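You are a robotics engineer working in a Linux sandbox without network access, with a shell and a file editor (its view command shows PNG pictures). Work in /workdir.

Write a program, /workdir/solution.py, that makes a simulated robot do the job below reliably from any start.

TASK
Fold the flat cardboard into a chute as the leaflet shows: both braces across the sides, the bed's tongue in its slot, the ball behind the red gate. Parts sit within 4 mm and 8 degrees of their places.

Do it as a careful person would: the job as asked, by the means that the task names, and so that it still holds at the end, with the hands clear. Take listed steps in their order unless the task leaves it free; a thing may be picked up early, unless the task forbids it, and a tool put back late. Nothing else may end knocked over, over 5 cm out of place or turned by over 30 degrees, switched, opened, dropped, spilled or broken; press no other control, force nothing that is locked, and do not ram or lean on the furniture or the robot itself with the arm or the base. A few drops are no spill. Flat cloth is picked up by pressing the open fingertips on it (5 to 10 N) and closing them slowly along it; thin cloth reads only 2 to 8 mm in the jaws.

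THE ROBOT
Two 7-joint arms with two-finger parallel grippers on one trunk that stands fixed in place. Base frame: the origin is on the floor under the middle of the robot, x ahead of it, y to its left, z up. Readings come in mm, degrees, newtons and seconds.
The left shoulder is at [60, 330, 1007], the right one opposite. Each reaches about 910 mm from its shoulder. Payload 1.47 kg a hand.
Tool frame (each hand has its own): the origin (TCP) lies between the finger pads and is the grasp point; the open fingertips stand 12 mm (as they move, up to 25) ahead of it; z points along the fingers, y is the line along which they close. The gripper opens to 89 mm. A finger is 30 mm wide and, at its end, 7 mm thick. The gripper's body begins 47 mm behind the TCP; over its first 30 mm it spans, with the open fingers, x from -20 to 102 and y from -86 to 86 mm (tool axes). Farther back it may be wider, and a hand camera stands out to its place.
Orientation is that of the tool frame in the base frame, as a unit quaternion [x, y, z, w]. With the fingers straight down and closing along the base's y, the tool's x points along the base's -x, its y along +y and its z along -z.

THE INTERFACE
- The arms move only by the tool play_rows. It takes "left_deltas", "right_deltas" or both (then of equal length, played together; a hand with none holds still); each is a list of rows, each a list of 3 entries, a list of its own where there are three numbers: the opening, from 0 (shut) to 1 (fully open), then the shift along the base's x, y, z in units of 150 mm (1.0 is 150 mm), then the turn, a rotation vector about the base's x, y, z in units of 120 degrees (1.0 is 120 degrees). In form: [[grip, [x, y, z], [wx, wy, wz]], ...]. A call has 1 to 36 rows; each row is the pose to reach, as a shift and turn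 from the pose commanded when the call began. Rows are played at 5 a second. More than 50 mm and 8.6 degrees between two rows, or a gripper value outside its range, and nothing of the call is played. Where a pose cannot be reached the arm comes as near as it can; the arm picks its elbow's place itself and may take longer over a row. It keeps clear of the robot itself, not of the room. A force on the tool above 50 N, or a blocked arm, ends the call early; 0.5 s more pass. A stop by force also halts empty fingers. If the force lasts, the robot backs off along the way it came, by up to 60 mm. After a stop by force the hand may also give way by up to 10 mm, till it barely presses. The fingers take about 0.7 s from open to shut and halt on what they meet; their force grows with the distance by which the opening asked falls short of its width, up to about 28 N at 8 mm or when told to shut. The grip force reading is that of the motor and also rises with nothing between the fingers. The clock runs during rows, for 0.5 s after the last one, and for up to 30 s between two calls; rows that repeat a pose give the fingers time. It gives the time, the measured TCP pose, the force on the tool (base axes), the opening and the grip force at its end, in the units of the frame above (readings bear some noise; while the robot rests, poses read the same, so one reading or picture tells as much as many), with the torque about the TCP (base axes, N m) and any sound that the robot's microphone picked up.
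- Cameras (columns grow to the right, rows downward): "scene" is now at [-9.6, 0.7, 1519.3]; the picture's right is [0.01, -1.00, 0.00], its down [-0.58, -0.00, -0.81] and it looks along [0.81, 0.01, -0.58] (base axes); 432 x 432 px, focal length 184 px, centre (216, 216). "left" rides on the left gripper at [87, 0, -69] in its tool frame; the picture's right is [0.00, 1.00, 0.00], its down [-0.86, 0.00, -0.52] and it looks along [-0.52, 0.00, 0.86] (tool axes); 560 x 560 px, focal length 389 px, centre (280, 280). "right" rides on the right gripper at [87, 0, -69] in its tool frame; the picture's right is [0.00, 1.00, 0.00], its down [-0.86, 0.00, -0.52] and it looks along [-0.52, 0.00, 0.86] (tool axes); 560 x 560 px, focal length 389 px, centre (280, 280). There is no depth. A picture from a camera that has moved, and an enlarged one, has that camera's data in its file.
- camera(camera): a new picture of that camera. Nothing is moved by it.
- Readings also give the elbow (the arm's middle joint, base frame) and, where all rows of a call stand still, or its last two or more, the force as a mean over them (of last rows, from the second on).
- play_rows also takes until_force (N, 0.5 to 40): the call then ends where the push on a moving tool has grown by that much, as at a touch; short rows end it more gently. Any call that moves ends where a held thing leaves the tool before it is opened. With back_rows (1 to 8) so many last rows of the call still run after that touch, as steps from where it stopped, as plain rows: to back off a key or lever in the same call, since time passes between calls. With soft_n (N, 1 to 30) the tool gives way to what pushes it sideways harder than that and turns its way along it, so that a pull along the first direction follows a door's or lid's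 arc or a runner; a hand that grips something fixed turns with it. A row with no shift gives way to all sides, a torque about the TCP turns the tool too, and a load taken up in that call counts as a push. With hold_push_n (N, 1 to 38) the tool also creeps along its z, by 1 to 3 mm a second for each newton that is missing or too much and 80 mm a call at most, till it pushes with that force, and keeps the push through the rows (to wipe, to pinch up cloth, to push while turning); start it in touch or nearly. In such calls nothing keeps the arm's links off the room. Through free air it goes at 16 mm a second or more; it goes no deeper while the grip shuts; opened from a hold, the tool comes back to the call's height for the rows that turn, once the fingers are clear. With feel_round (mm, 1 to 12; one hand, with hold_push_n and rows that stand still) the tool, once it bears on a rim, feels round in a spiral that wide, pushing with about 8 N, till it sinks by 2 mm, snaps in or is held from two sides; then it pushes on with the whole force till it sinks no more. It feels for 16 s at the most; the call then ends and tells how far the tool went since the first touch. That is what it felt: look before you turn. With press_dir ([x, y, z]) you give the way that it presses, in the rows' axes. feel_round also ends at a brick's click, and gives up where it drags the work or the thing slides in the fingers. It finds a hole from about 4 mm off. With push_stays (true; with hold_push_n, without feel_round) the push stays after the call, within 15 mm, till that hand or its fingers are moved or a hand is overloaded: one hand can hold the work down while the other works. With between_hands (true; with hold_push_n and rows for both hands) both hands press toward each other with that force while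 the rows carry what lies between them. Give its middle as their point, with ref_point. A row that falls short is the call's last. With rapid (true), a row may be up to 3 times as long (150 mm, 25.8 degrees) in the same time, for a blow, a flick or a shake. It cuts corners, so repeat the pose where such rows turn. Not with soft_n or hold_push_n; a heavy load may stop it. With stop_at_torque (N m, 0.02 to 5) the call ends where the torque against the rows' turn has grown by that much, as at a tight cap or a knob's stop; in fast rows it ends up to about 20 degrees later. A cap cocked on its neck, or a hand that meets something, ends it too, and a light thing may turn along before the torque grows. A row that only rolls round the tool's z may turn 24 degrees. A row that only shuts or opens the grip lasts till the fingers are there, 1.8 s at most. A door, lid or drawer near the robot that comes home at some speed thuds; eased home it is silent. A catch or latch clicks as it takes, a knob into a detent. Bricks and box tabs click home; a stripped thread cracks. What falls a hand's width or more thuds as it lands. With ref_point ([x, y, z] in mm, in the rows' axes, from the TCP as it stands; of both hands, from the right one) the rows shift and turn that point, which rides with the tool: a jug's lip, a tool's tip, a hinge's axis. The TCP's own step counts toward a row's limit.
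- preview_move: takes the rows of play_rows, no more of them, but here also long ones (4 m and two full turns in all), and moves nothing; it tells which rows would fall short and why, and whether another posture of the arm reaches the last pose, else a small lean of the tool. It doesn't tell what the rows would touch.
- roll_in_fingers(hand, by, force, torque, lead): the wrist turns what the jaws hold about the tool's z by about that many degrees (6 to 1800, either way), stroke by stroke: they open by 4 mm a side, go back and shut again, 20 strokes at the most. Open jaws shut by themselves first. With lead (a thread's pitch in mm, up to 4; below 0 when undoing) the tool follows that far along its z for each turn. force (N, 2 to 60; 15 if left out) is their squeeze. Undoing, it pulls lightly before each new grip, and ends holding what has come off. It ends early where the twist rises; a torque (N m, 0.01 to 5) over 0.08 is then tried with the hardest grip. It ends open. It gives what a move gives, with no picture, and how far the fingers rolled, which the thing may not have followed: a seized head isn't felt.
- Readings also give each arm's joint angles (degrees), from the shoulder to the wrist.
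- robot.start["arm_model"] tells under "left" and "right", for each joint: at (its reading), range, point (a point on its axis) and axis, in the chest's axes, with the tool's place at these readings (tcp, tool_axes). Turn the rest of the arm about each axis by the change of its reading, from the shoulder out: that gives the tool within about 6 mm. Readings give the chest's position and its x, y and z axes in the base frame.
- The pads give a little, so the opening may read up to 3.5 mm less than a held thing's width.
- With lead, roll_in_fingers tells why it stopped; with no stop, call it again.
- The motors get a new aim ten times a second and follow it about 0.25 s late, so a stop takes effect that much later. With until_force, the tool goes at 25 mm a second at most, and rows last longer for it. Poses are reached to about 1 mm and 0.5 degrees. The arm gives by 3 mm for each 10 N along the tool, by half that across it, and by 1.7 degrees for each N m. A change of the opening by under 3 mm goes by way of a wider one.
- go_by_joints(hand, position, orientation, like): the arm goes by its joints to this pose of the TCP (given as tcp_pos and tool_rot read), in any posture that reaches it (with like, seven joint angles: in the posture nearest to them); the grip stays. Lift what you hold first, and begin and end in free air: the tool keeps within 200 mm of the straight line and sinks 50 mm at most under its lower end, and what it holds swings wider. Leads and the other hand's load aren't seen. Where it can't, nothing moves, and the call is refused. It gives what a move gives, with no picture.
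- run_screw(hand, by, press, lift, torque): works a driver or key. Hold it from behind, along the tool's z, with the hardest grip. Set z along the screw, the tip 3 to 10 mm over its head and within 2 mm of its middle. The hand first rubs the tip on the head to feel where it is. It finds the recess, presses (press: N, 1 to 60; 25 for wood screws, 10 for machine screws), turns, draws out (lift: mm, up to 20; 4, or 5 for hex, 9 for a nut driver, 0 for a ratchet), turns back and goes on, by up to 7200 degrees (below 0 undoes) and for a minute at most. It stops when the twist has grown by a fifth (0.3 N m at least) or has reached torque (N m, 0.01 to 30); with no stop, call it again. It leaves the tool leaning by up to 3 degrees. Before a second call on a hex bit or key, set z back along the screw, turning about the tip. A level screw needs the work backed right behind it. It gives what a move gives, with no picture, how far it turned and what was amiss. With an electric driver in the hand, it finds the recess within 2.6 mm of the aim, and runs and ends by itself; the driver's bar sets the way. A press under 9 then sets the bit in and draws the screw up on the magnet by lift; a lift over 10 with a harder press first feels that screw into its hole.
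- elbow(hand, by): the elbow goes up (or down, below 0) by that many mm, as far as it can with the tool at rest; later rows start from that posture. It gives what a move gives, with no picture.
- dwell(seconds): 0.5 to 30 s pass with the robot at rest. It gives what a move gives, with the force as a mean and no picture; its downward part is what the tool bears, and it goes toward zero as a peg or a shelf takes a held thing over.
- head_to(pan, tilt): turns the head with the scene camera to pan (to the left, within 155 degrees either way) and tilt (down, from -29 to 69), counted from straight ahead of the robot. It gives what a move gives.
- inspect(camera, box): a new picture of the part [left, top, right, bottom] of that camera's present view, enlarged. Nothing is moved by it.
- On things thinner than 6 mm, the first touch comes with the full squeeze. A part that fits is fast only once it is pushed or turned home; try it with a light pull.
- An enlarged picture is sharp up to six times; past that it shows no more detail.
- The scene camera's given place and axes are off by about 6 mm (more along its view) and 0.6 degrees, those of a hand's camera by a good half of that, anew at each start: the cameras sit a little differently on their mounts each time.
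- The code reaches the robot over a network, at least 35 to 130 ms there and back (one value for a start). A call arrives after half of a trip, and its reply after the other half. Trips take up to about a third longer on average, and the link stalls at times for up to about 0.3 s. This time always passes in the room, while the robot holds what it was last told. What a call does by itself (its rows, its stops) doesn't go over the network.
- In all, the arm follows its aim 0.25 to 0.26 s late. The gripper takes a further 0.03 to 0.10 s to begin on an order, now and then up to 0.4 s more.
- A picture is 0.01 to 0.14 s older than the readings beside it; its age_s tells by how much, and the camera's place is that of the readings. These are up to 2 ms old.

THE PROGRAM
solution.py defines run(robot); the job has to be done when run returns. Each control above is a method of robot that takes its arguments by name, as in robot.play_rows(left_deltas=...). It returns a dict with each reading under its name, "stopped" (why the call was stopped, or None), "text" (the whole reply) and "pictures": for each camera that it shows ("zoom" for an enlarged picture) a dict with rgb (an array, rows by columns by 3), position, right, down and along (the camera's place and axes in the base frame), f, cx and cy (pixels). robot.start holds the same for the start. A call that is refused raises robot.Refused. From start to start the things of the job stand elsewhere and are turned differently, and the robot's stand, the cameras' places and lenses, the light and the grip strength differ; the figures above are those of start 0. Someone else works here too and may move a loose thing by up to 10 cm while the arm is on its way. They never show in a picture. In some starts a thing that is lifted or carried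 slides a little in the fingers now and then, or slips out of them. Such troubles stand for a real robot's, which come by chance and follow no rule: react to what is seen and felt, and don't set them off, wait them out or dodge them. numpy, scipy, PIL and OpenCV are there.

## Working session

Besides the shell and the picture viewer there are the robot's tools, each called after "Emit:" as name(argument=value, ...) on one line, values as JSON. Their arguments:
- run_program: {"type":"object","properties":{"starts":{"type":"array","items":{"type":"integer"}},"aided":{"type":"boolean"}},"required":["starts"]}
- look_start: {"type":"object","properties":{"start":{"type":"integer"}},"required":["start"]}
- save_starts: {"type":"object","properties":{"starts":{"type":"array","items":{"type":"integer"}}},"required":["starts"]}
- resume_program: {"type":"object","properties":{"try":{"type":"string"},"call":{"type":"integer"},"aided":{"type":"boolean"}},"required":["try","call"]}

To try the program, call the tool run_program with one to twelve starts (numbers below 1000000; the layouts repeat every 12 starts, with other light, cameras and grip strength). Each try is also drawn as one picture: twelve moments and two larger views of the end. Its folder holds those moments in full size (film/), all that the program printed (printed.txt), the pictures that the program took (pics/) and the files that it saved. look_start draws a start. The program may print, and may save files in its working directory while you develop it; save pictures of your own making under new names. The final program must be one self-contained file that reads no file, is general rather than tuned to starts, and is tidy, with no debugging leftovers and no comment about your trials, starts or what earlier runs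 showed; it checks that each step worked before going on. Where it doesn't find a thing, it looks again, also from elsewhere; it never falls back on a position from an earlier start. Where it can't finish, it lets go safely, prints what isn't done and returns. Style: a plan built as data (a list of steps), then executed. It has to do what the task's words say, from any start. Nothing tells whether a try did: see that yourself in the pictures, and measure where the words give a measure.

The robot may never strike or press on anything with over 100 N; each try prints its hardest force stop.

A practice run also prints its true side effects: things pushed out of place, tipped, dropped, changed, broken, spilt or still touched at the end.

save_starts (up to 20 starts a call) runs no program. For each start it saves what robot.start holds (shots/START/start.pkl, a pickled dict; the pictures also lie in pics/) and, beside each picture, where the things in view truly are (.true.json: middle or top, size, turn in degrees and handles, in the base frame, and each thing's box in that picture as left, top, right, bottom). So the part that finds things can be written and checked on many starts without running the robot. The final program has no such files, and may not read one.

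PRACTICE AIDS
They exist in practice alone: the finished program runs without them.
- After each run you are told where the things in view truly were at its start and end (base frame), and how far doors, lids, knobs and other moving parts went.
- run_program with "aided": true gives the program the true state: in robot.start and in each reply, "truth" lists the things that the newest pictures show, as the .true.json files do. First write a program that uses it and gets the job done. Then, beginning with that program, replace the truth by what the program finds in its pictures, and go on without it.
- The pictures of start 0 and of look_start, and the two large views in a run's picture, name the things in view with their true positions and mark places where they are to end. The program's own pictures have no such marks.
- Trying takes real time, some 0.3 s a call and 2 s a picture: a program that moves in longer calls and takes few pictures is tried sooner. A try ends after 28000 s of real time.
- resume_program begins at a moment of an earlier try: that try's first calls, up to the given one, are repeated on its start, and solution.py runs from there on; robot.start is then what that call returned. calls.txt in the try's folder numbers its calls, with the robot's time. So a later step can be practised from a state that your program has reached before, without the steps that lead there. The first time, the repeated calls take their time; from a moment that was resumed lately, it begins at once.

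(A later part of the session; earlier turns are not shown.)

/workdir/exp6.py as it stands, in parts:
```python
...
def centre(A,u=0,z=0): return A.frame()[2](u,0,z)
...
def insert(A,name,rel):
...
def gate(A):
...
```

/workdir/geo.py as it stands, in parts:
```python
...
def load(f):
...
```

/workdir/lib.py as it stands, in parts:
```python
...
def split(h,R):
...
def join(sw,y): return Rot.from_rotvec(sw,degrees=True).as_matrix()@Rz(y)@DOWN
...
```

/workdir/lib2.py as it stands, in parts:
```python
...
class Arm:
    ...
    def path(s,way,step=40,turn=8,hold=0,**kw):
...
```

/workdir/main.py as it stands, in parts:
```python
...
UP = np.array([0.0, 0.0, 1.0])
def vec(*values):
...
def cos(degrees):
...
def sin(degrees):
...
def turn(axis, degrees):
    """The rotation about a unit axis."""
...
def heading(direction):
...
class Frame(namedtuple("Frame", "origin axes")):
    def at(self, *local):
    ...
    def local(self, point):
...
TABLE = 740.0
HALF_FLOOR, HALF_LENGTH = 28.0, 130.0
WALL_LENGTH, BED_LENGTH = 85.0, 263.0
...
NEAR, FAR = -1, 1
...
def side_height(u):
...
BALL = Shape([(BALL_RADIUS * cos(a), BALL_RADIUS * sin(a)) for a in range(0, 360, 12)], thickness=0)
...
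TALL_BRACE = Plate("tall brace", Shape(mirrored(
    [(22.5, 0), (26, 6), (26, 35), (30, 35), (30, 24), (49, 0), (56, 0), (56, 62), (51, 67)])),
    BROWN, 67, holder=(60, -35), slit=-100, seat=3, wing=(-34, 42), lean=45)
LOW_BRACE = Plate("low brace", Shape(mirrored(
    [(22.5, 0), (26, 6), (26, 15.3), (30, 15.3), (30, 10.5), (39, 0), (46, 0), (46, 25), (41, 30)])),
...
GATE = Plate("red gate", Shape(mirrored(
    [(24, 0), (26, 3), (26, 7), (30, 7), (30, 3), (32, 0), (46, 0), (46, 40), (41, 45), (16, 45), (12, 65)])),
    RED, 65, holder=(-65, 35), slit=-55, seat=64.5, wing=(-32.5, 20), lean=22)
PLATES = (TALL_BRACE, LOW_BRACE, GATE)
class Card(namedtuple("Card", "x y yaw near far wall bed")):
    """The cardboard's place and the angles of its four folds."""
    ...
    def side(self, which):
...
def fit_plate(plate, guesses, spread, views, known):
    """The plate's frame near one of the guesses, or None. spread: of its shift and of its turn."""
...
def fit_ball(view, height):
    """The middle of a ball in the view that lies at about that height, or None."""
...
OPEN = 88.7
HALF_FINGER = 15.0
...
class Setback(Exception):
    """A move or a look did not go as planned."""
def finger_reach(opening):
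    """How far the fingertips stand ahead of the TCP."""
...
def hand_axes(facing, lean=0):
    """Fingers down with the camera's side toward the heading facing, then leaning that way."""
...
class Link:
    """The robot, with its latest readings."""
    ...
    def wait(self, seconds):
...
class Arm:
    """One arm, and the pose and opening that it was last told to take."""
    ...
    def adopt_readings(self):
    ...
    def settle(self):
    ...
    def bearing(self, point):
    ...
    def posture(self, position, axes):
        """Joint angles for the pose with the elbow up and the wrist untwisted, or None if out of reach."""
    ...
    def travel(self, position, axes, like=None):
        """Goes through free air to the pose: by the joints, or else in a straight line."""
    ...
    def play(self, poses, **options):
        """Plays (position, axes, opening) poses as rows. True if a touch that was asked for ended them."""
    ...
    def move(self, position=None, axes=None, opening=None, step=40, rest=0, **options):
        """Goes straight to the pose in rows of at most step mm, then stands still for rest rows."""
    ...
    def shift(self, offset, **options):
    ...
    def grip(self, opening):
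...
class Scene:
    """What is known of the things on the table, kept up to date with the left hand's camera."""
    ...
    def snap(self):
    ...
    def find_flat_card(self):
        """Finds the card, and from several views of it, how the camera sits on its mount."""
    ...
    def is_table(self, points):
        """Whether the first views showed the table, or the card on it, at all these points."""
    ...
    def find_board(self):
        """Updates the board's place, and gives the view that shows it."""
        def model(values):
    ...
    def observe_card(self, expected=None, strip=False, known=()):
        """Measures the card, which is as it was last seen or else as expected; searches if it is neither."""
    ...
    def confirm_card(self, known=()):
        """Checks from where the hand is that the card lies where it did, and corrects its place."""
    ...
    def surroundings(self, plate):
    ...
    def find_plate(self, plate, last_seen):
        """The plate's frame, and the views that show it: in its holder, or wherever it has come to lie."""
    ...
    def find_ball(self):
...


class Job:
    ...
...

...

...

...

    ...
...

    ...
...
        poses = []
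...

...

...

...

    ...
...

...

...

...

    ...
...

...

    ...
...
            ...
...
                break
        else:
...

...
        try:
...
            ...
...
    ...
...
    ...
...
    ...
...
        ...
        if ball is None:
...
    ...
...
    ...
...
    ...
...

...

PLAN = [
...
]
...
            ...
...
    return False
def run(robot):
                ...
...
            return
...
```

```bash
cd /workdir; cat > src/e_job.py <<'E'


# ----------------------------------------------------------------------------------- the job

# The right hand's stations: place, axes, and a posture that keeps its elbow in from the wall.
RIGHT_TUCKED = vec(450, -200, 1080), hand_axes(150), (15, -12, 0, 112, 0, 80, -132)
RIGHT_PARKED = vec(335, -290, 1080), hand_axes(150), (-10, -38, 16, 132, 9, 86, -146)
RIGHT_READY = vec(500, -20, 980), hand_axes(90, 45), (23, 10, 0, 115, 57, 51, -104)

WORK_X, WORK_GAP = 550, 320     # the chute is built this far ahead, and this far left of the board
PRESS_DOWN = [0, 0, -1]


def wing_pose(plate, frame, rise=0):
    """The left hand's pose that holds the near wing of a plate in this frame, raised by so much."""
    along, up, normal = frame.axes.T
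    axes = np.column_stack([along, -normal, up]) @ hand_axes(0, plate.lean)
    return frame.at(*plate.wing, 0) + UP * rise - axes @ vec(HALF_FINGER, 0, finger_reach(0)), axes


class Job:
    def __init__(self, robot):
        self.link = Link(robot)
        self.left, self.right = Arm(self.link, "left"), Arm(self.link, "right")
        self.scene = Scene(self.link, self.left)
        self.right_station = None
        self.right_grips = None     # "floor" or "sides" while the right hand steadies the card
        self.held = None            # the plate or ball in the left hand
        self.expected = None        # the card as the last action should have left it
        self.last_held_at = None
        self.work_place = None

    # ---- the right hand steadies the card

    def park_right(self):
        self.release_card()
        if self.right_station is None:
            self.right.travel(*RIGHT_TUCKED)
        if self.right_station is not RIGHT_PARKED:
            self.right.travel(*RIGHT_PARKED)
            self.right_station = RIGHT_PARKED

    def bring_right(self):
        if self.right_station is not RIGHT_READY:
            self.right_station = RIGHT_READY
            self.right.travel(*RIGHT_READY)

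    def hold_floor(self, u, v=0):
        """Presses the card's floor onto the table with the shut fingers."""
        card, right = self.scene.card, self.right
        axes = hand_axes(card.yaw + 180, 45)
        spot = card.frame.at(u, v, 0) - axes @ vec(2 - HALF_FINGER, 0, finger_reach(0))
        self.bring_right()
        right.move(spot + UP * 90, axes, opening=0)
        self.right_grips = "floor"
        right.move(spot + UP * 12, rest=1)
        if not right.touch(spot - UP * 6, 5):
            raise Setback("the right hand found nothing to hold down")
        right.move(rest=4, hold_push_n=28, press_dir=PRESS_DOWN, push_stays=True)

    def squeeze_sides(self, width):
        """Holds both sides upright from the chute's low end."""
        card, right = self.scene.card, self.right
        axes = hand_axes(card.yaw + 180, 45)

        def place(u, z, opening=OPEN):
            return card.frame.at(u, 0, z) - axes @ vec(HALF_FINGER, 0, finger_reach(opening))

        self.bring_right()
        right.move(place(150, 110), axes, opening=OPEN)
        self.right_grips = "sides"
        right.move(place(135, 28), rest=1)
        right.move(place(104, 23), step=6)
        right.play([(place(104, 23, w), axes, w) for w in [*np.linspace(85, width, 8), width, width]])

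    def release_card(self):
        right, grips = self.right, self.right_grips
        self.right_grips = None
        if grips == "floor":
            right.adopt_readings()
            right.shift(UP * 16, step=6)
            right.shift(self.scene.card.frame.axes @ vec(150, 0, 70))
            right.settle()
        elif grips == "sides":
            right.shift(right.axes[:, 2] * 3, opening=72, rest=1)
            right.shift(right.axes[:, 2] * -120)

    # ---- finding the work

    def survey(self):
        scene = self.scene
        self.left.travel(vec(480, 300, 1100), hand_axes(0, 15))
        self.park_right()
        scene.find_flat_card()
        scene.find_board()
        y = max(scene.card.y, scene.board.y + WORK_GAP)
        for x in range(WORK_X, round(max(scene.card.x, WORK_X)) + 5, 5):
            if scene.is_table(vec(*[(x - HALF_FLOOR - 8, y + along, TABLE) for along in range(-130, 131, 26)])):
                break
        self.work_place = Card(x, y, -90, 0, 0, 0, 0)

    def has_surveyed(self):
        return self.work_place is not None

    def observe(self, strip=False):
        expected, self.expected = self.expected, None
        return self.scene.observe_card(expected, strip, self.held_solids())

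    # ---- folding the sides

    def crease_wall(self):
        """Pinches the long strip by its edges and bends it up, so that the back wall stays off the table."""
        left, card = self.left, self.scene.card
        axes = hand_axes(card.yaw + 180)
        left.travel(card.frame.at(-350, 0, 190), axes)
        self.hold_floor(45)
        frame = self.scene.confirm_card().frame
        axes = hand_axes(card.yaw + 180, card.wall)
        spot = frame.at(-HALF_LENGTH - 220 * cos(card.wall), 0, 220 * sin(card.wall))
        left.move(spot - axes[:, 2] * (finger_reach(72) + 6), axes, opening=72, rest=1)
        left.touch(spot - axes[:, 2] * (finger_reach(72) - 6), 3, step=40)
        left.shift(axes[:, 2] * (finger_reach(72) - finger_reach(52) + 0.3), opening=55, rest=1)
        left.grip(47)
        hinge, start = frame.at(-HALF_LENGTH, 0, 1.5), left.position
        bends = [turn(frame.axes[:, 1], a) for a in np.linspace(0, 75 - card.wall, 20)[1:]]
        self.expected = self.scene.card._replace(wall=23)
        left.play([(hinge + bend @ (start - hinge), bend @ axes, left.opening) for bend in bends])
        self.link.wait(8)
        left.grip(75)
        left.shift(UP * 60)
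        left.move(frame.at(-200, 0, 300), axes)
        self.release_card()

    def wall_is_creased(self):
        return self.observe(strip=True).wall > 15

    def rock(self, frame, side, angle):
        """Tips the held card over one side's fold, which creases it against the table."""
        left = self.left
        hinge, start = frame.at(0, side * HALF_FLOOR, 1.5), (left.position, left.axes, left.opening)
        poses = []
        for a in np.linspace(0, angle, angle // 6 + 2)[1:]:
            tip = turn(frame.axes[:, 0], -side * a)
            poses.append((hinge + tip @ (left.position - hinge) + UP * min(3, a / 10), tip @ left.axes, left.opening))
        left.play(poses + poses[-1:] * 10 + poses[-2::-1] + [start])

    def crease_sides(self):
        """Takes the card by its back wall, rocks it over each side's fold and draws it to the work place."""
        left, card = self.left, self.scene.card

        def grasp(height):
            axes = hand_axes(card.yaw + 180, card.wall)
            spot = card.frame.at(-HALF_LENGTH - 58 * cos(card.wall), 0, 1.5 + 58 * sin(card.wall))
            return spot - axes[:, 2] * height, axes

        self.park_right()
        left.travel(*grasp(130))
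        card = self.scene.confirm_card()
        left.move(*grasp(9), opening=75, step=20, rest=1)
        left.grip(30)
        if not 44 < left.width < 56:
            raise Setback("the fingers missed the back wall")
        self.expected = card._replace(near=max(card.near, 19))
        if card.near < 13:
            self.rock(card.frame, NEAR, 50)
        goal = self.work_place.frame
        swing = goal.axes @ card.frame.axes.T
        self.expected = Card(*self.work_place[:3], self.expected.near, max(card.far, 17), card.wall, card.bed)
        left.move(goal.origin + swing @ (left.position - card.frame.origin) + UP, swing @ left.axes, step=12)
        left.shift(-UP)
        if card.far < 13:
            self.rock(goal, FAR, 43)
        left.grip(75)
        left.shift(left.axes[:, 2] * -100)

    def sides_are_creased(self):
        card = self.observe()
        return min(card.near, card.far) >= 13 and math.dist(card[:2], self.work_place[:2]) < 25

    def fold_side(self, side):
        """Pushes a side up by its edge and well past upright, since it springs back."""
        left = self.left
        self.hold_floor(80, -side * 12)
        card = self.scene.confirm_card()
        u, first = -30, card.side(side)
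        radius = side_height(u - 6)
        axes = hand_axes(card.yaw + 90 - side * 10)

        def place(out, z):
            return card.frame.at(u, side * (HALF_FLOOR + HALF_FINGER + out), z + finger_reach(0))

        def height(angle):
            return 3 + 0.85 * radius * (sin(angle) - sin(min(first, 18)))

        left.move(place(radius * cos(first) + 8, 170), axes, opening=0)
        left.move(place(radius * cos(first) + 8, min(height(first), 58)))
        self.expected = card._replace(**{"near" if side == NEAR else "far": 68})
        if first < 58:
            left.move(place(radius * cos(first) + 1, height(first)))
            left.play([(place(radius * cos(a) - 1 - 5 * (a - first) / (60 - first), height(a)), axes, 0)
                       for a in np.linspace(first, 60, 19)[1:]])
        left.move(place(0, 58), step=8)
        left.touch(place(-45, 58), 2.5, step=8)
        self.link.wait(20)
        left.move(place(35, 70), step=15)
        left.move(place(50, 180), step=20)
        self.release_card()

    def side_is_folded(self, side):
        return self.observe().side(side) > 61

    # ---- the braces and the gate

    def held_solids(self):
        if self.held not in PLATES:
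            return []
        level = Frame(np.zeros(3), np.eye(3))
        position, axes = wing_pose(self.held, level)
        swing = self.left.axes @ axes.T
        return [(self.held.shape, Frame(self.left.position - swing @ position, swing))]

    def check_hold(self, least=1.5):
        self.last_held_at = self.left.position
        if self.left.width < least:
            self.held = None
            raise Setback("the hand is empty")

    def take_upright(self, plate, frame, views):
        """Takes a standing plate by its near wing and lifts it."""
        left = self.left
        if frame.axes[0, 0] < 0:
            frame = Frame(frame.origin, frame.axes * (-1, 1, -1))
        left.travel(*wing_pose(plate, frame, plate.height - plate.wing[1] + 45))
        left.move(opening=26)
        frame = fit_plate(plate, [frame], (3, 2, 1, 1, 2, 1), views + [self.scene.snap()], self.scene.surroundings(plate))
        if not frame:
            raise Setback(f"the {plate.name} has moved")
        left.move(*wing_pose(plate, frame), step=15, rest=1)
        left.grip(0)
        self.held = plate
        self.check_hold()
        left.shift(UP * 16, step=4)
        left.shift(UP * 94)
        self.check_hold()

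    def fetch(self, plate):
        self.park_right()
        frame, views = self.scene.find_plate(plate, self.last_held_at if self.last_held_at is not None else self.scene.board.frame.origin)
        if frame.axes[2, 1] > cos(20):
            self.take_upright(plate, frame, views)
        else:
            self.take_lying(plate, frame, views)

    def take_lying(self, plate, frame, views):
        raise Setback("lying")

    def fit_in(self, plate):
        """Fetches a plate and slides it down into the sides' slits."""
        left, scene = self.left, self.scene
        if self.held is not plate:
            self.fetch(plate)
        rim = side_height(plate.slit) + 1.5 - plate.seat
        left.travel(*wing_pose(plate, scene.card.seat(plate), max(rim + 45, 160 - plate.seat)))
        self.check_hold()
        if not scene.fitted:
            scene.confirm_card(self.held_solids())
            self.squeeze_sides(58)
            scene.card = scene.card._replace(near=90, far=90)
        left.move(*wing_pose(plate, scene.card.seat(plate), rim + 45))
        seat = scene.confirm_card(self.held_solids()).seat(plate)
        for along, across in ((0, 0), (0, 3), (0, -3), (5, 0), (-5, 0)):
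            self.check_hold()
            position, axes = wing_pose(plate, Frame(seat.at(along, 0, across), seat.axes))
            left.move(position + UP * (rim + 22), axes, rest=1)
            left.touch(position, 6, step=5)
            if left.position[2] - position[2] < 24:
                break
        else:
            left.move(position + UP * (rim + 45))
            raise Setback(f"the {plate.name} doesn't go into its slits")
        self.held = None
        left.grip(20)
        left.shift(left.axes[:, 2] * -40)
        left.shift(UP * 150)
        self.release_card()
        self.park_right()

    def is_home(self, plate):
        """Presses the plate home, and feels whether its top edge is where it should be."""
        left, scene = self.left, self.scene
        scene.fitted.append(plate)
        try:
            card = self.observe()
            top = card.seat(plate).at(0, plate.height + finger_reach(0), 0)
            above = card.frame.at(plate.slit, 0, 220)
            left.travel(above, hand_axes(card.yaw + 90))
            left.move(opening=0)
            left.move(top + UP * 40, rest=1)
            touched = left.touch(top - UP * 5, 6)
            home = touched and abs(left.position[2] - top[2]) < 3.5 and min(card.near, card.far) > 83
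            left.move(above)
        finally:
            scene.fitted.remove(plate)
        if home:
            scene.fitted.append(plate)
            scene.standing.remove(plate)
            self.last_held_at = None
        return home

    # ---- the bed

    def lay_bed(self):
        """Pushes the strip up by its end and over, so that it folds into the back wall and the bed."""
        left = self.left
        self.hold_floor(75)
        card = self.observe(strip=True)
        axes = hand_axes(card.yaw + 180)

        def place(u, z):
            return card.frame.at(u - HALF_FINGER, 0, z + finger_reach(0))

        def sweep(centre, angles, radii, drop=0):
            left.play([(place(centre[0] - r * cos(a), centre[1] + r * sin(a) - drop), axes, 6)
                       for a, r in zip(angles, radii)])

        slope = card.wall + card.bed
        end = WALL_LENGTH * vec(cos(card.wall), sin(card.wall)) + BED_LENGTH * vec(cos(slope), sin(slope))
        first, length = heading(end), np.linalg.norm(end)
        self.expected = card._replace(wall=100, bed=60)
        left.travel(place(-HALF_LENGTH - end[0] - 15, end[1] + 70), axes)
        left.move(place(-HALF_LENGTH - end[0] - 15, end[1] - 30), opening=6)
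        if first < 112:
            angles = np.linspace(first, 112, 36)
            sweep((-HALF_LENGTH, 0), angles, length - np.interp(angles, (24, 60, 90), (1, 13, 23)), drop=30)
        wall_top = (-100, 81)
        sweep(wall_top, np.linspace(112, 140, 12), [200] * 12)
        self.release_card()
        sweep(wall_top, np.linspace(140, 190, 24), np.linspace(200, 150, 24))
        left.touch(left.position - UP * 40, 3)
        self.latch_tongue(card.frame.axes[:, 0])

    def latch_tongue(self, along):
        """Draws the bed back under the fingers till its tongue clicks into the slot, and on to square."""
        left = self.left

        def draw(distance, force):
            left.shift(along * -distance, step=2.5, hold_push_n=force, press_dir=PRESS_DOWN)

        self.squeeze_sides(56)
        left.heard_click = False
        for distance in [20] + [3] * 14:
            if not left.heard_click:
                draw(distance, 4)
        if left.heard_click:
            draw(8, 6)
            self.expected = self.expected._replace(wall=90, bed=109)
        left.shift(UP * 30, step=5)
        left.shift(UP * 150)
        self.release_card()
        self.park_right()

    def bed_is_latched(self):
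        card = self.observe()
        return self.left.heard_click and abs(card.wall - 90) < 6 and abs(card.wall + card.bed - 199) < 6

    # ---- the ball

    def fetch_ball(self):
        left = self.left
        self.park_right()
        ball = self.scene.find_ball()
        axes = hand_axes(left.bearing(ball), 25)
        left.travel(ball - axes[:, 2] * 110, axes)
        left.move(opening=72)
        ball = fit_ball(self.scene.snap(), ball[2])
        if ball is None:
            raise Setback("the ball has moved")
        left.move(ball - axes[:, 2] * 60)
        left.move(ball - axes[:, 2] * 6, step=15, rest=1)
        left.grip(30)
        self.held = BALL
        self.check_hold(least=37)
        left.shift(UP * 140, step=25)
        self.check_hold(least=37)

    def place_ball(self):
        """Sets the ball down on the bed behind the gate."""
        left, card = self.left, self.scene.card
        if self.held is not BALL:
            self.fetch_ball()
        axes = hand_axes(card.yaw + 90)
        left.travel(card.frame.at(-96, 0, 220), axes)
        self.check_hold(least=37)
        frame = self.scene.confirm_card().frame
        left.move(frame.at(-96, 0, 140), rest=1)
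        left.touch(frame.at(-96, 0, 100), 2.5)
        self.held = None
        left.grip(50)
        left.shift(UP * 60, step=10)
        left.shift(UP * 100)

    def ball_is_behind_gate(self):
        card = self.observe()
        ball = fit_ball(self.scene.snap(), TABLE + 93)
        if ball is None:
            return False
        u, v, _ = card.frame.local(ball)
        return -110 < u < GATE.slit and abs(v) < 15

    # ---- after a setback

    def back_off(self):
        """Lets go of the card and takes both hands up, keeping hold of a loose part."""
        left = self.left
        if self.held is not None and left.width < (37 if self.held is BALL else 1.5):
            self.held, self.last_held_at = None, left.position
        left.adopt_readings()
        if self.held is None and left.opening > 0:
            left.grip(min(left.width + 20, OPEN))
        if left.position[2] < TABLE + 220:
            left.shift(UP * 40, step=10)
            left.move(vec(*left.position[:2] + (left.shoulder - left.position)[:2] * 0.05, max(left.position[2], TABLE + 220)))
        self.park_right()
        if self.scene.card:
            self.observe()

    def put_down(self):
        """Sets what the left hand holds on the table beside the chute."""
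        if self.held is not None:
            left = self.left
            left.move(self.scene.card.frame.at(190, 0, 220))
            left.touch(left.position - UP * 220, 3, step=8)
            self.held = None
            left.grip(OPEN)
            left.shift(UP * 150)


Step = namedtuple("Step", "name action check arguments", defaults=[()])

PLAN = [
    Step("find the cardboard and the parts", Job.survey, Job.has_surveyed),
    Step("crease the back wall's fold", Job.crease_wall, Job.wall_is_creased),
    Step("crease the sides' folds", Job.crease_sides, Job.sides_are_creased),
    Step("fold up the near side", Job.fold_side, Job.side_is_folded, (NEAR,)),
    Step("fold up the far side", Job.fold_side, Job.side_is_folded, (FAR,)),
    Step("fit the tall brace", Job.fit_in, Job.is_home, (TALL_BRACE,)),
    Step("fit the low brace", Job.fit_in, Job.is_home, (LOW_BRACE,)),
    Step("fold the bed over and latch its tongue", Job.lay_bed, Job.bed_is_latched),
    Step("fit the red gate", Job.fit_in, Job.is_home, (GATE,)),
    Step("set the ball behind the gate", Job.place_ball, Job.ball_is_behind_gate),
]
ATTEMPTS = 5


def carry_out(job, step):
    """Does a step till its check passes. False if it never does."""
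    upset = False
    for _ in range(ATTEMPTS):
        try:
            if upset:
                job.back_off()
            step.action(job, *step.arguments)
            if step.check(job, *step.arguments):
                return True
            upset = False
            print(f"{step.name}: the check failed")
        except Setback as setback:
            upset = True
            print(f"{step.name}: {setback}")
    return False


def run(robot):
    job = Job(robot)
    for number, step in enumerate(PLAN):
        if not carry_out(job, step):
            for let_go in (job.back_off, job.put_down):
                try:
                    let_go()
                except Setback as setback:
                    print(f"letting go: {setback}")
            print("Not done: " + "; ".join(left_over.name for left_over in PLAN[number:]))
            return
    print("The chute is built and the ball is behind its gate.")
E
cat > dev.py <<'E'
# development wrapper: logs calls, fits and truth
import sys,time,pickle,traceback
sys.path.insert(0,'/workdir')
import numpy as np
import main as M
np.set_printoptions(precision=1,suppress=True,linewidth=200)
T={}; SHOTS=[]; JOB=[]
def f1(x): return '['+' '.join('%.1f'%v for v in x)+']'
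def tcard():
    k=T.get('fold-up chute'); g=lambda n:T.get('fold-up chute '+n,{}).get('now',0)
    return np.array([*k['centre'][:2],k['yaw'],g('near side'),g('far side'),g('back wall'),g('long bed')]) if k else np.zeros(7)
def install(robot):
    sys.stdout=open('log.txt','w',buffering=1); sys.stderr=sys.stdout
    N=[0]
    call=M.Link.call
    def c(s,control,**a):
        try: r=call(s,control,**a)
        except M.Setback as e: print('  REFUSED',e); raise
        N[0]+=1
        for t in r.get('truth',[]): T[t['name']]=t
        if r.get('stopped') and 'as much as' not in r['stopped']: print('  STOP #%d'%N[0],r['stopped'][:110])
        for l in r['text'].split('\n'):
            if 'reach' in l or 'heard' in l: print('  ! #%d'%N[0],l[:140])
        if control=='camera': SHOTS.append((N[0],r['pictures']['left'],dict(T),JOB[0].scene.mount.copy()))
        return r
    M.Link.call=c
    ini=M.Job.__init__
    def i(s,r): ini(s,r); JOB.append(s)
    M.Job.__init__=i
    ref=M.refine
    def rf(model,start,spread,views,looks,*a,**k):
        f=ref(model,start,spread,views,looks,*a,**k); v=f.values; who=[x.name for x in traceback.extract_stack()[:-1] if x.name not in('fit','fit_card','<genexpr>')][-1]
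        e=''
        if 'card' in who and len(v)==7 or who=='search_table' and len(v)==7: e='err '+f1(v-tcard())
        elif who=='find_flat_card': e='err '+f1(v[:3]-tcard()[:3])
        elif who=='fit_ball' and 'orange ball' in T: e='err '+f1(v-T['orange ball']['centre'])
        elif who=='fit_plate':
            n=[p.name for p in M.PLATES if p.shape is model(v)[0][0]][0]
            if n in T: e=n+' err '+f1(v[:3]-T[n]['centre'])
        print('  #%d %s %s %s s%.2f n%d%s'%(N[0],who,f1(v),e,f.support,f.count,'' if f.good else ' BAD')); return f
    M.refine=rf
    co=M.carry_out
    def carry(job,step):
        print('== #%d t=%.0f %s'%(N[0],job.link.readings['time'],step.name)); return co(job,step)
    M.carry_out=carry
    touch=M.Arm.touch
    def tc(s,p,*a,**k):
        r=touch(s,p,*a,**k); print('  #%d touch %s %s left %s'%(N[0],s.name,r,f1(s.measured-p))); return r
    M.Arm.touch=tc
def finish(): pickle.dump(SHOTS,open('shots.pkl','wb'))
def run(robot):
    install(robot)
    try: M.run(robot)
    finally: finish()
E
cat > build.sh <<'E'
#!/bin/bash
cd /workdir; cat src/[a-f]_*.py > main.py; python -c "import main" && wc -l main.py
E
chmod +x build.sh; ./build.sh; cat > solution.py <<'E'
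import sys; sys.path.insert(0,'/workdir')
from dev import run
E
python - <<'E'
import pickle,time,numpy as np,main as M
S=pickle.load(open('shots/0/start.pkl','rb')); print([k for k in S if k not in('pictures',)])
class R: start=S
j=M.Job(R); np.set_printoptions(precision=0,suppress=True)
print(j.left.shoulder,j.right.shoulder)
t=time.time()
for y in (125,289):
  c=M.Card(550,y,-90,0,0,0,0)
  for p in M.PLATES: print(p.name,[j.left.posture(*M.wing_pose(p,c.seat(p),r)) for r in (0,157-p.seat)])
for st in (M.RIGHT_TUCKED,M.RIGHT_PARKED,M.RIGHT_READY): print(j.right.posture(*st[:2]),st[2])
print(time.time()-t)
E
```

```text
1225 main.py
['stopped', 'text', 'time', 'left_tcp_pos', 'left_tool_rot', 'left_wrist_force', 'left_ft_torque', 'left_width', 'left_gripper_force', 'left_joint angles', 'left_elbow', 'right_tcp_pos', 'right_tool_rot', 'right_wrist_force', 'right_ft_torque', 'right_width', 'right_gripper_force', 'right_joint angles', 'right_elbow', 'chest position', 'chest axes', 'head pan, tilt', 'arm_model']
[  60.  330. 1007.] [  60. -330. 1007.]
tall brace [array([ 28.,  22.,  -1., 160.,  26., -47.,   2.]), array([  2., -20.,   5., 154., -79.,   3.,  85.])]
low brace [array([ 27.,  17.,  -5., 137., -65.,   9.,  86.]), array([ 28.,  -6.,   1., 138., -24.,  29.,  48.])]
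red gate [array([ 18.,   1.,  -0., 146., -31.,  13.,  47.]), array([ 20., -11.,   1., 142., -16.,  29.,  33.])]
tall brace [array([-17.,  22.,   1., 163., -15., -49.,  -2.]), array([ 14., -24., -19., 165.,  22.,  -8., -29.])]
low brace [array([ 28.,  13., -21., 155.,  -5., -10.,  14.]), array([  7., -17.,   1., 150.,  -7.,  23.,  13.])]
red gate [array([ -1.,  -3.,  -0., 154.,   4.,   7.,  -5.]), array([ -2., -17.,  -0., 149.,   2.,  27.,  -3.])]
[  18.  -13.   -0.  112.    0.   81. -132.] (15, -12, 0, 112, 0, 80, -132)
[   8.  -39.   -0.  132.    0.   87. -142.] (-10, -38, 16, 132, 9, 86, -146)
[  22.    3.    0.  121.   57.   52. -103.] (23, 10, 0, 115, 57, 51, -104)
2.843242883682251
```

```bash
cd /workdir; ls; wc -l src/*.py; cat build.sh; cat solution.py; cat dev.py
```

```text
__pycache__
build.sh
col.py
dev.py
exp1.py
exp2.py
exp3.py
exp4.py
exp5.py
exp6.py
geo.py
k1.py
k2.py
k3.py
k4.py
k5.py
k6.py
k7.py
kin.py
last.sh
lib.py
lib2.py
m.png
m2.png
m_left.png
m_right.png
m_scene.png
main.py
mont.py
o1.py
o2.py
pics
runs
shots
solution.py
src
start0
t_bed.py
tr.py
vt.py
vt2.py
vt3.py
  190 src/a_geometry.py
  226 src/b_vision.py
  153 src/c_arm.py
  172 src/d_eye.py
  484 src/e_job.py
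 1225 total
#!/bin/bash
cd /workdir; cat src/[a-f]_*.py > main.py; python -c "import main" && wc -l main.py
import sys; sys.path.insert(0,'/workdir')
from dev import run
# development wrapper: logs calls, fits and truth
import sys,time,pickle,traceback
sys.path.insert(0,'/workdir')
import numpy as np
import main as M
np.set_printoptions(precision=1,suppress=True,linewidth=200)
T={}; SHOTS=[]; JOB=[]
def f1(x): return '['+' '.join('%.1f'%v for v in x)+']'
def tcard():
    k=T.get('fold-up chute'); g=lambda n:T.get('fold-up chute '+n,{}).get('now',0)
    return np.array([*k['centre'][:2],k['yaw'],g('near side'),g('far side'),g('back wall'),g('long bed')]) if k else np.zeros(7)
def install(robot):
    sys.stdout=open('log.txt','w',buffering=1); sys.stderr=sys.stdout
    N=[0]
    call=M.Link.call
    def c(s,control,**a):
        try: r=call(s,control,**a)
        except M.Setback as e: print('  REFUSED',e); raise
        N[0]+=1
        for t in r.get('truth',[]): T[t['name']]=t
        if r.get('stopped') and 'as much as' not in r['stopped']: print('  STOP #%d'%N[0],r['stopped'][:110])
        for l in r['text'].split('\n'):
            if 'reach' in l or 'heard' in l: print('  ! #%d'%N[0],l[:140])
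        if control=='camera': SHOTS.append((N[0],r['pictures']['left'],dict(T),JOB[0].scene.mount.copy()))
        return r
    M.Link.call=c
    ini=M.Job.__init__
    def i(s,r): ini(s,r); JOB.append(s)
    M.Job.__init__=i
    ref=M.refine
    def rf(model,start,spread,views,looks,*a,**k):
        f=ref(model,start,spread,views,looks,*a,**k); v=f.values; who=[x.name for x in traceback.extract_stack()[:-1] if x.name not in('fit','fit_card','<genexpr>')][-1]
        e=''
        if 'card' in who and len(v)==7 or who=='search_table' and len(v)==7: e='err '+f1(v-tcard())
        elif who=='find_flat_card': e='err '+f1(v[:3]-tcard()[:3])
        elif who=='fit_ball' and 'orange ball' in T: e='err '+f1(v-T['orange ball']['centre'])
        elif who=='fit_plate':
            n=[p.name for p in M.PLATES if p.shape is model(v)[0][0]][0]
            if n in T: e=n+' err '+f1(v[:3]-T[n]['centre'])
        print('  #%d %s %s %s s%.2f n%d%s'%(N[0],who,f1(v),e,f.support,f.count,'' if f.good else ' BAD')); return f
    M.refine=rf
    co=M.carry_out
    def carry(job,step):
        print('== #%d t=%.0f %s'%(N[0],job.link.readings['time'],step.name)); return co(job,step)
    M.carry_out=carry
    touch=M.Arm.touch
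    def tc(s,p,*a,**k):
        r=touch(s,p,*a,**k); print('  #%d touch %s %s left %s'%(N[0],s.name,r,f1(s.measured-p))); return r
    M.Arm.touch=tc
def finish(): pickle.dump(SHOTS,open('shots.pkl','wb'))
def run(robot):
    install(robot)
    try: M.run(robot)
    finally: finish()
```

```bash
cd /workdir; cat src/a_geometry.py src/b_vision.py
```

```text
"""Folds the flat cardboard into a ball chute and sets the ball behind its gate.

The left hand's camera finds everything by fitting outlines of the card, the parts board and the
loose parts to its pictures. The left hand does the folding and fitting, the right hand steadies
the card. PLAN, at the end of the file, lists the steps, each with the check that it has worked.

Units are mm, degrees and newtons. The chute's own frame has its origin under the middle of its
floor, u along it toward the tongue's slot, v across it away from the robot, and z up.
"""
import math
from collections import namedtuple

import cv2
import numpy as np
from scipy.optimize import least_squares
from scipy.spatial.transform import Rotation

# ---------------------------------------------------------------------------------- geometry

UP = np.array([0.0, 0.0, 1.0])


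def vec(*values):
    return np.array(values, float)


def cos(degrees):
    return math.cos(math.radians(degrees))


def sin(degrees):
    return math.sin(math.radians(degrees))


def turn(axis, degrees):
    """The rotation about a unit axis."""
    return turn_by(np.asarray(axis, float) * degrees)


def ry(degrees):
    return turn((0, 1, 0), degrees)


def rz(degrees):
    return turn((0, 0, 1), degrees)


def turn_by(degrees):
    """The rotation of a rotation vector."""
    return cv2.Rodrigues(np.radians(degrees))[0]


def rotation_vector(matrix):
    return Rotation.from_matrix(matrix).as_rotvec(degrees=True)


def heading(direction):
    return math.degrees(math.atan2(direction[1], direction[0]))


def spanned(first, second):
    """Axes whose first two columns are the given unit vectors."""
    return np.column_stack([first, second, np.cross(first, second)])


class Frame(namedtuple("Frame", "origin axes")):
    def at(self, *local):
        return self.origin + self.axes @ local

    def local(self, point):
        return self.axes.T @ (point - self.origin)


class Shape:
    """A flat outline with a thickness, and points spread along its rim."""

    def __init__(self, corners, thickness=3.0, spacing=4.0):
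        self.corners = np.array(corners, float)
        self.thickness = thickness
        edges = np.roll(self.corners, -1, 0) - self.corners
        winding = np.sign(np.sum(self.corners[:, 0] * edges[:, 1] - self.corners[:, 1] * edges[:, 0]))
        points, outward = [], []
        for start, edge in zip(self.corners, edges):
            length = np.linalg.norm(edge)
            count = round(length / spacing)
            points += [start + edge * (k + 0.5) / count for k in range(count)]
            outward += [winding * vec(edge[1], -edge[0]) / length for _ in range(count)]
        self.points, self.outward = np.array(points), np.array(outward)
        self.faces = np.array([[(*c, side * thickness / 2) for c in self.corners] for side in (-1, 1)])


def mirrored(half):
    return half + [(-a, b) for a, b in reversed(half)]


# ------------------------------------------------------------------------ the kit's measures

TABLE = 740.0
HALF_FLOOR, HALF_LENGTH = 28.0, 130.0
WALL_LENGTH, BED_LENGTH = 85.0, 263.0
BOARD_TOP = TABLE + 10
BALL_RADIUS = 21.5
NEAR, FAR = -1, 1

GREEN, BLUE, BROWN, RED, ORANGE = range(1, 6)


def side_height(u):
    return 121 - 0.343 * (u + HALF_LENGTH)


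def side_outline():
    corners = [(-HALF_LENGTH, 0), (-HALF_LENGTH, side_height(-HALF_LENGTH))]
    for u, bottom in ((-100, 36.5), (-55, 70), (10, 16.3)):
        throat = side_height(u) - 6
        corners += [(u - 5, side_height(u - 5)), (u - 2, throat), (u - 2, bottom),
                    (u + 2, bottom), (u + 2, throat), (u + 5, side_height(u + 5))]
    return corners + [(122, side_height(122)), (HALF_LENGTH, 24), (HALF_LENGTH, 0)]


SIDE = Shape(side_outline())
FLOOR = Shape(mirrored([(0, -130), (28, -130), (28, 130), (0, 130), (0, 122), (16.5, 122), (16.5, 98), (0, 98)]))
WALL = Shape(mirrored([(25.4, 0), (25.4, WALL_LENGTH)]), spacing=6)
BED = Shape(mirrored([(25.4, 0), (25.4, 248), (15, 248), (12, BED_LENGTH)]), spacing=6)
BOARD = Shape(mirrored([(125, -75), (125, 75)]), thickness=10, spacing=8)
HOLDER = Shape(mirrored([(15.5, 0), (15.5, 14)]), thickness=20)
BALL = Shape([(BALL_RADIUS * cos(a), BALL_RADIUS * sin(a)) for a in range(0, 360, 12)], thickness=0)

# A plate's frame lies at the middle of its lower edge: x along that edge, y up its face.
# holder: its place on the board; slit, seat: the u and z of its lower edge in the chute;
# wing: where on it the fingers' corner goes; lean: how far the hand leans while it holds it.
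Plate = namedtuple("Plate", "name shape colour height holder slit seat wing lean")

TALL_BRACE = Plate("tall brace", Shape(mirrored(
    [(22.5, 0), (26, 6), (26, 35), (30, 35), (30, 24), (49, 0), (56, 0), (56, 62), (51, 67)])),
    BROWN, 67, holder=(60, -35), slit=-100, seat=3, wing=(-34, 42), lean=45)
LOW_BRACE = Plate("low brace", Shape(mirrored(
    [(22.5, 0), (26, 6), (26, 15.3), (30, 15.3), (30, 10.5), (39, 0), (46, 0), (46, 25), (41, 30)])),
    BROWN, 30, holder=(65, 35), slit=10, seat=3, wing=(-32.5, 14.5), lean=24)
GATE = Plate("red gate", Shape(mirrored(
    [(24, 0), (26, 3), (26, 7), (30, 7), (30, 3), (32, 0), (46, 0), (46, 40), (41, 45), (16, 45), (12, 65)])),
    RED, 65, holder=(-65, 35), slit=-55, seat=64.5, wing=(-32.5, 20), lean=22)
PLATES = (TALL_BRACE, LOW_BRACE, GATE)


class Card(namedtuple("Card", "x y yaw near far wall bed")):
    """The cardboard's place and the angles of its four folds."""

    @property
    def frame(self):
        return Frame(vec(self.x, self.y, TABLE), rz(self.yaw))

    def side(self, which):
        return self.near if which == NEAR else self.far

    def seat(self, plate):
        frame = self.frame
        return Frame(frame.at(plate.slit, 0, plate.seat), spanned(frame.axes[:, 1], UP))

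    def solids(self):
        frame = self.frame
        u, v = frame.axes.T[:2]
        solids = [(FLOOR, Frame(frame.at(0, 0, 1.5), spanned(v, u)))]
        for s in (NEAR, FAR):
            rise = s * v * cos(self.side(s)) + UP * sin(self.side(s))
            solids.append((SIDE, Frame(frame.at(0, s * HALF_FLOOR, 1.5), spanned(u, rise))))
        hinge = frame.at(-HALF_LENGTH, 0, 1.5)
        for shape, angle in ((WALL, self.wall), (BED, self.wall + self.bed)):
            rise = -u * cos(angle) + UP * sin(angle)
            solids.append((shape, Frame(hinge, spanned(v, rise))))
            hinge = hinge + WALL_LENGTH * rise
        return solids


class Board(namedtuple("Board", "x y yaw")):
    """The place of the board that the loose parts stand on."""

    @property
    def frame(self):
        return Frame(vec(self.x, self.y, BOARD_TOP), rz(self.yaw))

    def stand(self, plate, rise=2):
        frame = self.frame
        return Frame(frame.at(*plate.holder, rise), spanned(frame.axes[:, 0], UP))

    def solids(self):
        return [(BOARD, Frame(self.frame.at(0, 0, -BOARD.thickness / 2), self.frame.axes))]

    def holders(self):
        return [(HOLDER, self.stand(plate, 0)) for plate in PLATES]


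# ------------------------------------------------------------------------------------ vision

# What a thing's outline is told by: its own colours, those behind it, and the mix of red, green
# and blue that falls off at its rim.
Looks = namedtuple("Looks", "inside outside mix")
LOOKS = {BROWN: Looks((BROWN, RED, ORANGE), (GREEN, BLUE), (1, -1, 0)),
         ORANGE: Looks((ORANGE,), (GREEN, BLUE, BROWN, RED), (1, 0, -1)),
         BLUE: Looks((BLUE,), (GREEN,), (0, -1, 1))}


class Fit(namedtuple("Fit", "values support count")):
    """support: the least share of a view's silhouette that lies on edges; count: the points that do."""

    @property
    def good(self):
        return self.support > 0.55 and self.count >= 20


def colour_classes(rgb):
    """Names each pixel's colour, taking the table's green as the reference for the light."""
    smooth = cv2.GaussianBlur(rgb, (0, 0), 0.8) + 6
    light = smooth[..., 1]
    red, blue = np.log(smooth[..., 0] / light), np.log(smooth[..., 2] / light)
    table = (red + blue < -0.06) & (red < 0.06) & (blue < 0.06) & (blue > -0.35) & (light > 70)
    classes = np.zeros(light.shape, np.uint8)
    if table.sum() < 1000:
        return classes
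    red, blue, light = red - np.median(red[table]), blue - np.median(blue[table]), light / np.median(light[table])
    classes[(abs(red) < 0.13) & (abs(blue) < 0.13) & (red + blue < 0.17) & (light > 0.3)] = GREEN
    classes[(red > -0.04) & (blue - red > 0.06) & (blue > 0.15) & (blue < 0.4) & (light > 0.25)] = BLUE
    classes[(red > 0.17) & (red - blue > 0.27) & (blue < -0.02) & (blue > -0.45)] = BROWN
    classes[(red > 0.68) & (blue > -0.3)] = RED
    classes[(red > 0.62) & (red < 1.15) & (blue <= -0.3)] = ORANGE
    return classes


class View:
    """A picture with its camera's place, corrected by how the camera sits on its mount."""

    def __init__(self, picture, mount):
        self.rgb = np.asarray(picture["rgb"], np.float32)
        self.classes = colour_classes(self.rgb)
        self.size = len(self.rgb)
        self.centre = vec(picture["cx"], picture["cy"]) - 0.5
        self.given = picture["f"], Frame(vec(*picture["position"]),
                                         np.column_stack([picture[k] for k in ("right", "down", "along")]))
        self.remount(mount)

    def remount(self, mount):
        """mount: the camera's shift (mm) and turn (degrees) in its own axes, and its lens's error (%)."""
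        focal, frame = self.given
        self.focal = focal * (1 + mount[6] / 100)
        self.origin = frame.at(*mount[:3])
        self.axes = frame.axes @ turn_by(mount[3:6])

    def project(self, points):
        seen = (points - self.origin) @ self.axes
        return self.centre + self.focal * seen[..., :2] / np.maximum(seen[..., 2:], 20)

    def ray(self, pixel):
        direction = self.axes @ vec(*(pixel - self.centre) / self.focal, 1)
        return direction / np.linalg.norm(direction)

    def point_at_height(self, pixel, z):
        direction = self.ray(pixel)
        return self.origin + direction * (z - self.origin[2]) / min(direction[2], -0.05)

    def read(self, image, pixels, interpolation=cv2.INTER_NEAREST):
        pixels = np.atleast_2d(pixels[..., 0]).astype(np.float32), np.atleast_2d(pixels[..., 1]).astype(np.float32)
        return cv2.remap(image, *pixels, interpolation)

    def colour_at(self, points):
        return self.read(self.classes, self.project(np.atleast_2d(points)))[0]

    def silhouette(self, solids, shrink=1):
        mask = np.zeros((self.size // shrink,) * 2, np.uint8)
        for shape, frame in solids:
            faces = np.round(self.project(frame.origin + shape.faces @ frame.axes.T) * 16 / shrink).astype(np.int32)
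            for face in faces:
                cv2.fillPoly(mask, [face], 1, shift=4)
            if shape.thickness > 5 or shrink == 1:
                following = np.roll(faces, -1, 1)
                for rim in np.stack([faces[0], following[0], following[1], faces[1]], 1):
                    cv2.fillConvexPoly(mask, rim, 1, shift=4)
        return mask

    def evidence(self, looks, known=()):
        """+1 where a thing of these looks may be, -1 where it is not, 0 where that is hidden or explained."""
        votes = np.isin(self.classes, looks.inside).astype(np.float32) - np.isin(self.classes, looks.outside)
        votes[(cv2.dilate(self.silhouette(known), np.ones((5, 5), np.uint8)) > 0) & (votes > 0)] = 0
        return votes

    def blobs(self, mask, height, least_area):
        """The middles and areas (mm2) of a mask's patches, as if they lay at that height; largest first."""
        mask = cv2.morphologyEx(mask.astype(np.uint8), cv2.MORPH_OPEN, np.ones((3, 3), np.uint8))
        _, _, stats, middles = cv2.connectedComponentsWithStats(mask)
        found = []
        for pixels, middle in zip(stats[1:, cv2.CC_STAT_AREA], middles[1:]):
            point = self.point_at_height(middle, height)
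            area = pixels * ((point - self.origin) @ self.axes[:, 2] / self.focal) ** 2
            if area > least_area:
                found.append((point, area))
        return sorted(found, key=lambda blob: -blob[1])


def search(model, start, spread, views, votes, rounds=12, tries=50):
    """The values near start whose silhouette gathers the most votes in the views, and that sum."""
    random = np.random.default_rng(0)
    votes = [cv2.resize(v, None, fx=0.5, fy=0.5, interpolation=cv2.INTER_AREA) for v in votes]
    start, spread = vec(*start), vec(*spread)

    def score(step):
        solids = model(start + step * spread)
        return sum(float(v[view.silhouette(solids, 2) > 0].sum()) for view, v in zip(views, votes)) - 2 * step @ step

    mean, width = np.zeros(len(start)), np.ones(len(start))
    best = [(score(mean), mean)]
    for _ in range(rounds):
        steps = mean + width * random.standard_normal((tries, len(start)))
        best = sorted(best[:3] + [(score(step), step) for step in steps], key=lambda s: -s[0])[:8]
        elite = np.array([step for _, step in best])
        mean, width = elite.mean(0), 0.35 * width + 0.65 * elite.std(0)
    return start + best[0][1] * spread, best[0][0]


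def rim_points(solids, index, local):
    origins, axes = (np.array(column) for column in zip(*(frame for _, frame in solids)))
    return origins[index] + np.einsum("nij,nj->ni", axes[index], local)


def find_rims(view, solids, known, looks, reach):
    """Looks across the solids' silhouette for the picture's edges, up to reach pixels to each side.

    Gives, for each edge found, its solid and point on it, the edge's normal and place along that,
    and also how many points of the silhouette could be judged at all.
    """
    index, local, outward = [], [], []
    for k, (shape, frame) in enumerate(solids):
        eye = frame.local(view.origin)
        rim_shows = np.sum((eye[:2] - shape.points) * shape.outward, 1) > 0
        face = np.where(rim_shows, -1, 1) * np.sign(eye[2]) * shape.thickness / 2
        index += [k] * len(face)
        local.append(np.column_stack([shape.points, face]))
        outward.append(np.column_stack([shape.outward, 0 * face]))
    index, local, outward = np.array(index), np.vstack(local), np.vstack(outward)
    pixels = view.project(rim_points(solids, index, local))
    along = view.project(rim_points(solids, index, local + np.cross(outward, UP))) - pixels
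    normals = along[:, ::-1] * (1, -1) / np.maximum(np.linalg.norm(along, axis=1, keepdims=True), 1e-9)
    own = view.silhouette(solids)
    covered = own | cv2.dilate(view.silhouette(known), np.ones((3, 3), np.uint8))
    normals *= np.where(view.read(own, pixels + 2.5 * normals)[0] > 0, -1, 1)[:, None]
    free = (view.read(covered, pixels + 2.5 * normals)[0] == 0) & (view.read(own, pixels - 1.5 * normals)[0] > 0)

    offsets = np.arange(-reach - 3, reach + 3.1, 0.5)
    scan = pixels[:, None] + offsets[:, None] * normals[:, None]
    signal = view.read(cv2.GaussianBlur(view.rgb @ np.float32(looks.mix), (0, 0), 0.7), scan, cv2.INTER_LINEAR)
    classes = view.read(view.classes, scan)
    inside, outside = np.isin(classes, looks.inside), np.isin(classes, looks.outside)
    fall = signal[:, 4:-8] - signal[:, 8:-4]
    offsets = offsets[6:-6]
    likely = (inside[:, :-12] | inside[:, 3:-9]) & (outside[:, 12:] | outside[:, 10:-2])
    strength = np.where(likely, fall, 0) * np.exp(-0.5 * (offsets / reach) ** 2)
    peak = strength.argmax(1)
    weights = np.maximum(fall - 0.5 * fall[np.arange(len(peak)), peak, None], 0) * (abs(offsets - offsets[peak, None]) < 2)
    found = free & (strength.max(1) > 2)
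    place = np.sum(pixels * normals, 1) + weights @ offsets / np.maximum(weights.sum(1), 1e-9)
    judged = free & (inside | outside)[:, 0] & (inside | outside)[:, -1]
    return index[found], local[found], normals[found], place[found], np.sum(judged | found)


def refine(model, start, spread, views, looks, known=(), reaches=(8, 4, 3, 3)):
    """Fits the model's silhouette to the edges in the views; spread is how sure start is."""
    start, spread = vec(*start), vec(*spread)

    def misses(step):
        solids = model(start + step * spread)
        return [np.sum(view.project(rim_points(solids, index, local)) * normals, 1) - place
                for view, (index, local, normals, place, _) in zip(views, rims)]

    step = np.zeros(len(start))
    for reach in reaches:
        solids = model(start + step * spread)
        rims = [find_rims(view, solids, known, looks, reach) for view in views]
        step = least_squares(lambda s: np.concatenate(misses(s) + [s]), step,
                             loss="cauchy", f_scale=reach / 4, max_nfev=15).x
    counts = [int(np.sum(abs(miss) < 1.5)) for miss in misses(step)]
    shares = [count / rim[-1] for count, rim in zip(counts, rims) if rim[-1] >= 12]
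    return Fit(start + step * spread, min(shares, default=0), sum(counts))


def fit(model, starts, spread, views, looks, known=()):
    """The best fit that is found from any of the starts."""
    votes = [view.evidence(looks, known) for view in views]
    values, _ = max((search(model, start, spread, views, votes) for start in starts), key=lambda found: found[1])
    return refine(model, values, spread, views, looks, known)


def fit_plate(plate, guesses, spread, views, known):
    """The plate's frame near one of the guesses, or None. spread: of its shift and of its turn."""
    middle = vec(0, plate.height / 2, 0)

    def frame(values):
        axes = turn_by(values[3:6]) @ guesses[round(values[6])].axes
        return Frame(values[:3] - axes @ middle, axes)

    starts = [(*guess.at(*middle), 0, 0, 0, k) for k, guess in enumerate(guesses)]
    found = fit(lambda values: [(plate.shape, frame(values))], starts, (*spread, 0), views, LOOKS[BROWN], known)
    return frame(found.values) if found.good else None


def fit_ball(view, height):
    """The middle of a ball in the view that lies at about that height, or None."""
    def disc(middle):
        toward = (view.origin - middle) / np.linalg.norm(view.origin - middle)
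        across = np.cross(toward, view.axes[:, 1])
        across /= np.linalg.norm(across)
        return [(BALL, Frame(middle, spanned(across, np.cross(toward, across))))]

    for point, area in view.blobs(view.classes == ORANGE, height, 450):
        if area < 2600:
            found = fit(disc, [point], (8, 8, 8), [view], LOOKS[ORANGE])
            if found.support > 0.7 and found.count >= 14 and abs(found.values[2] - height) < 35:
                return found.values
    return None
```

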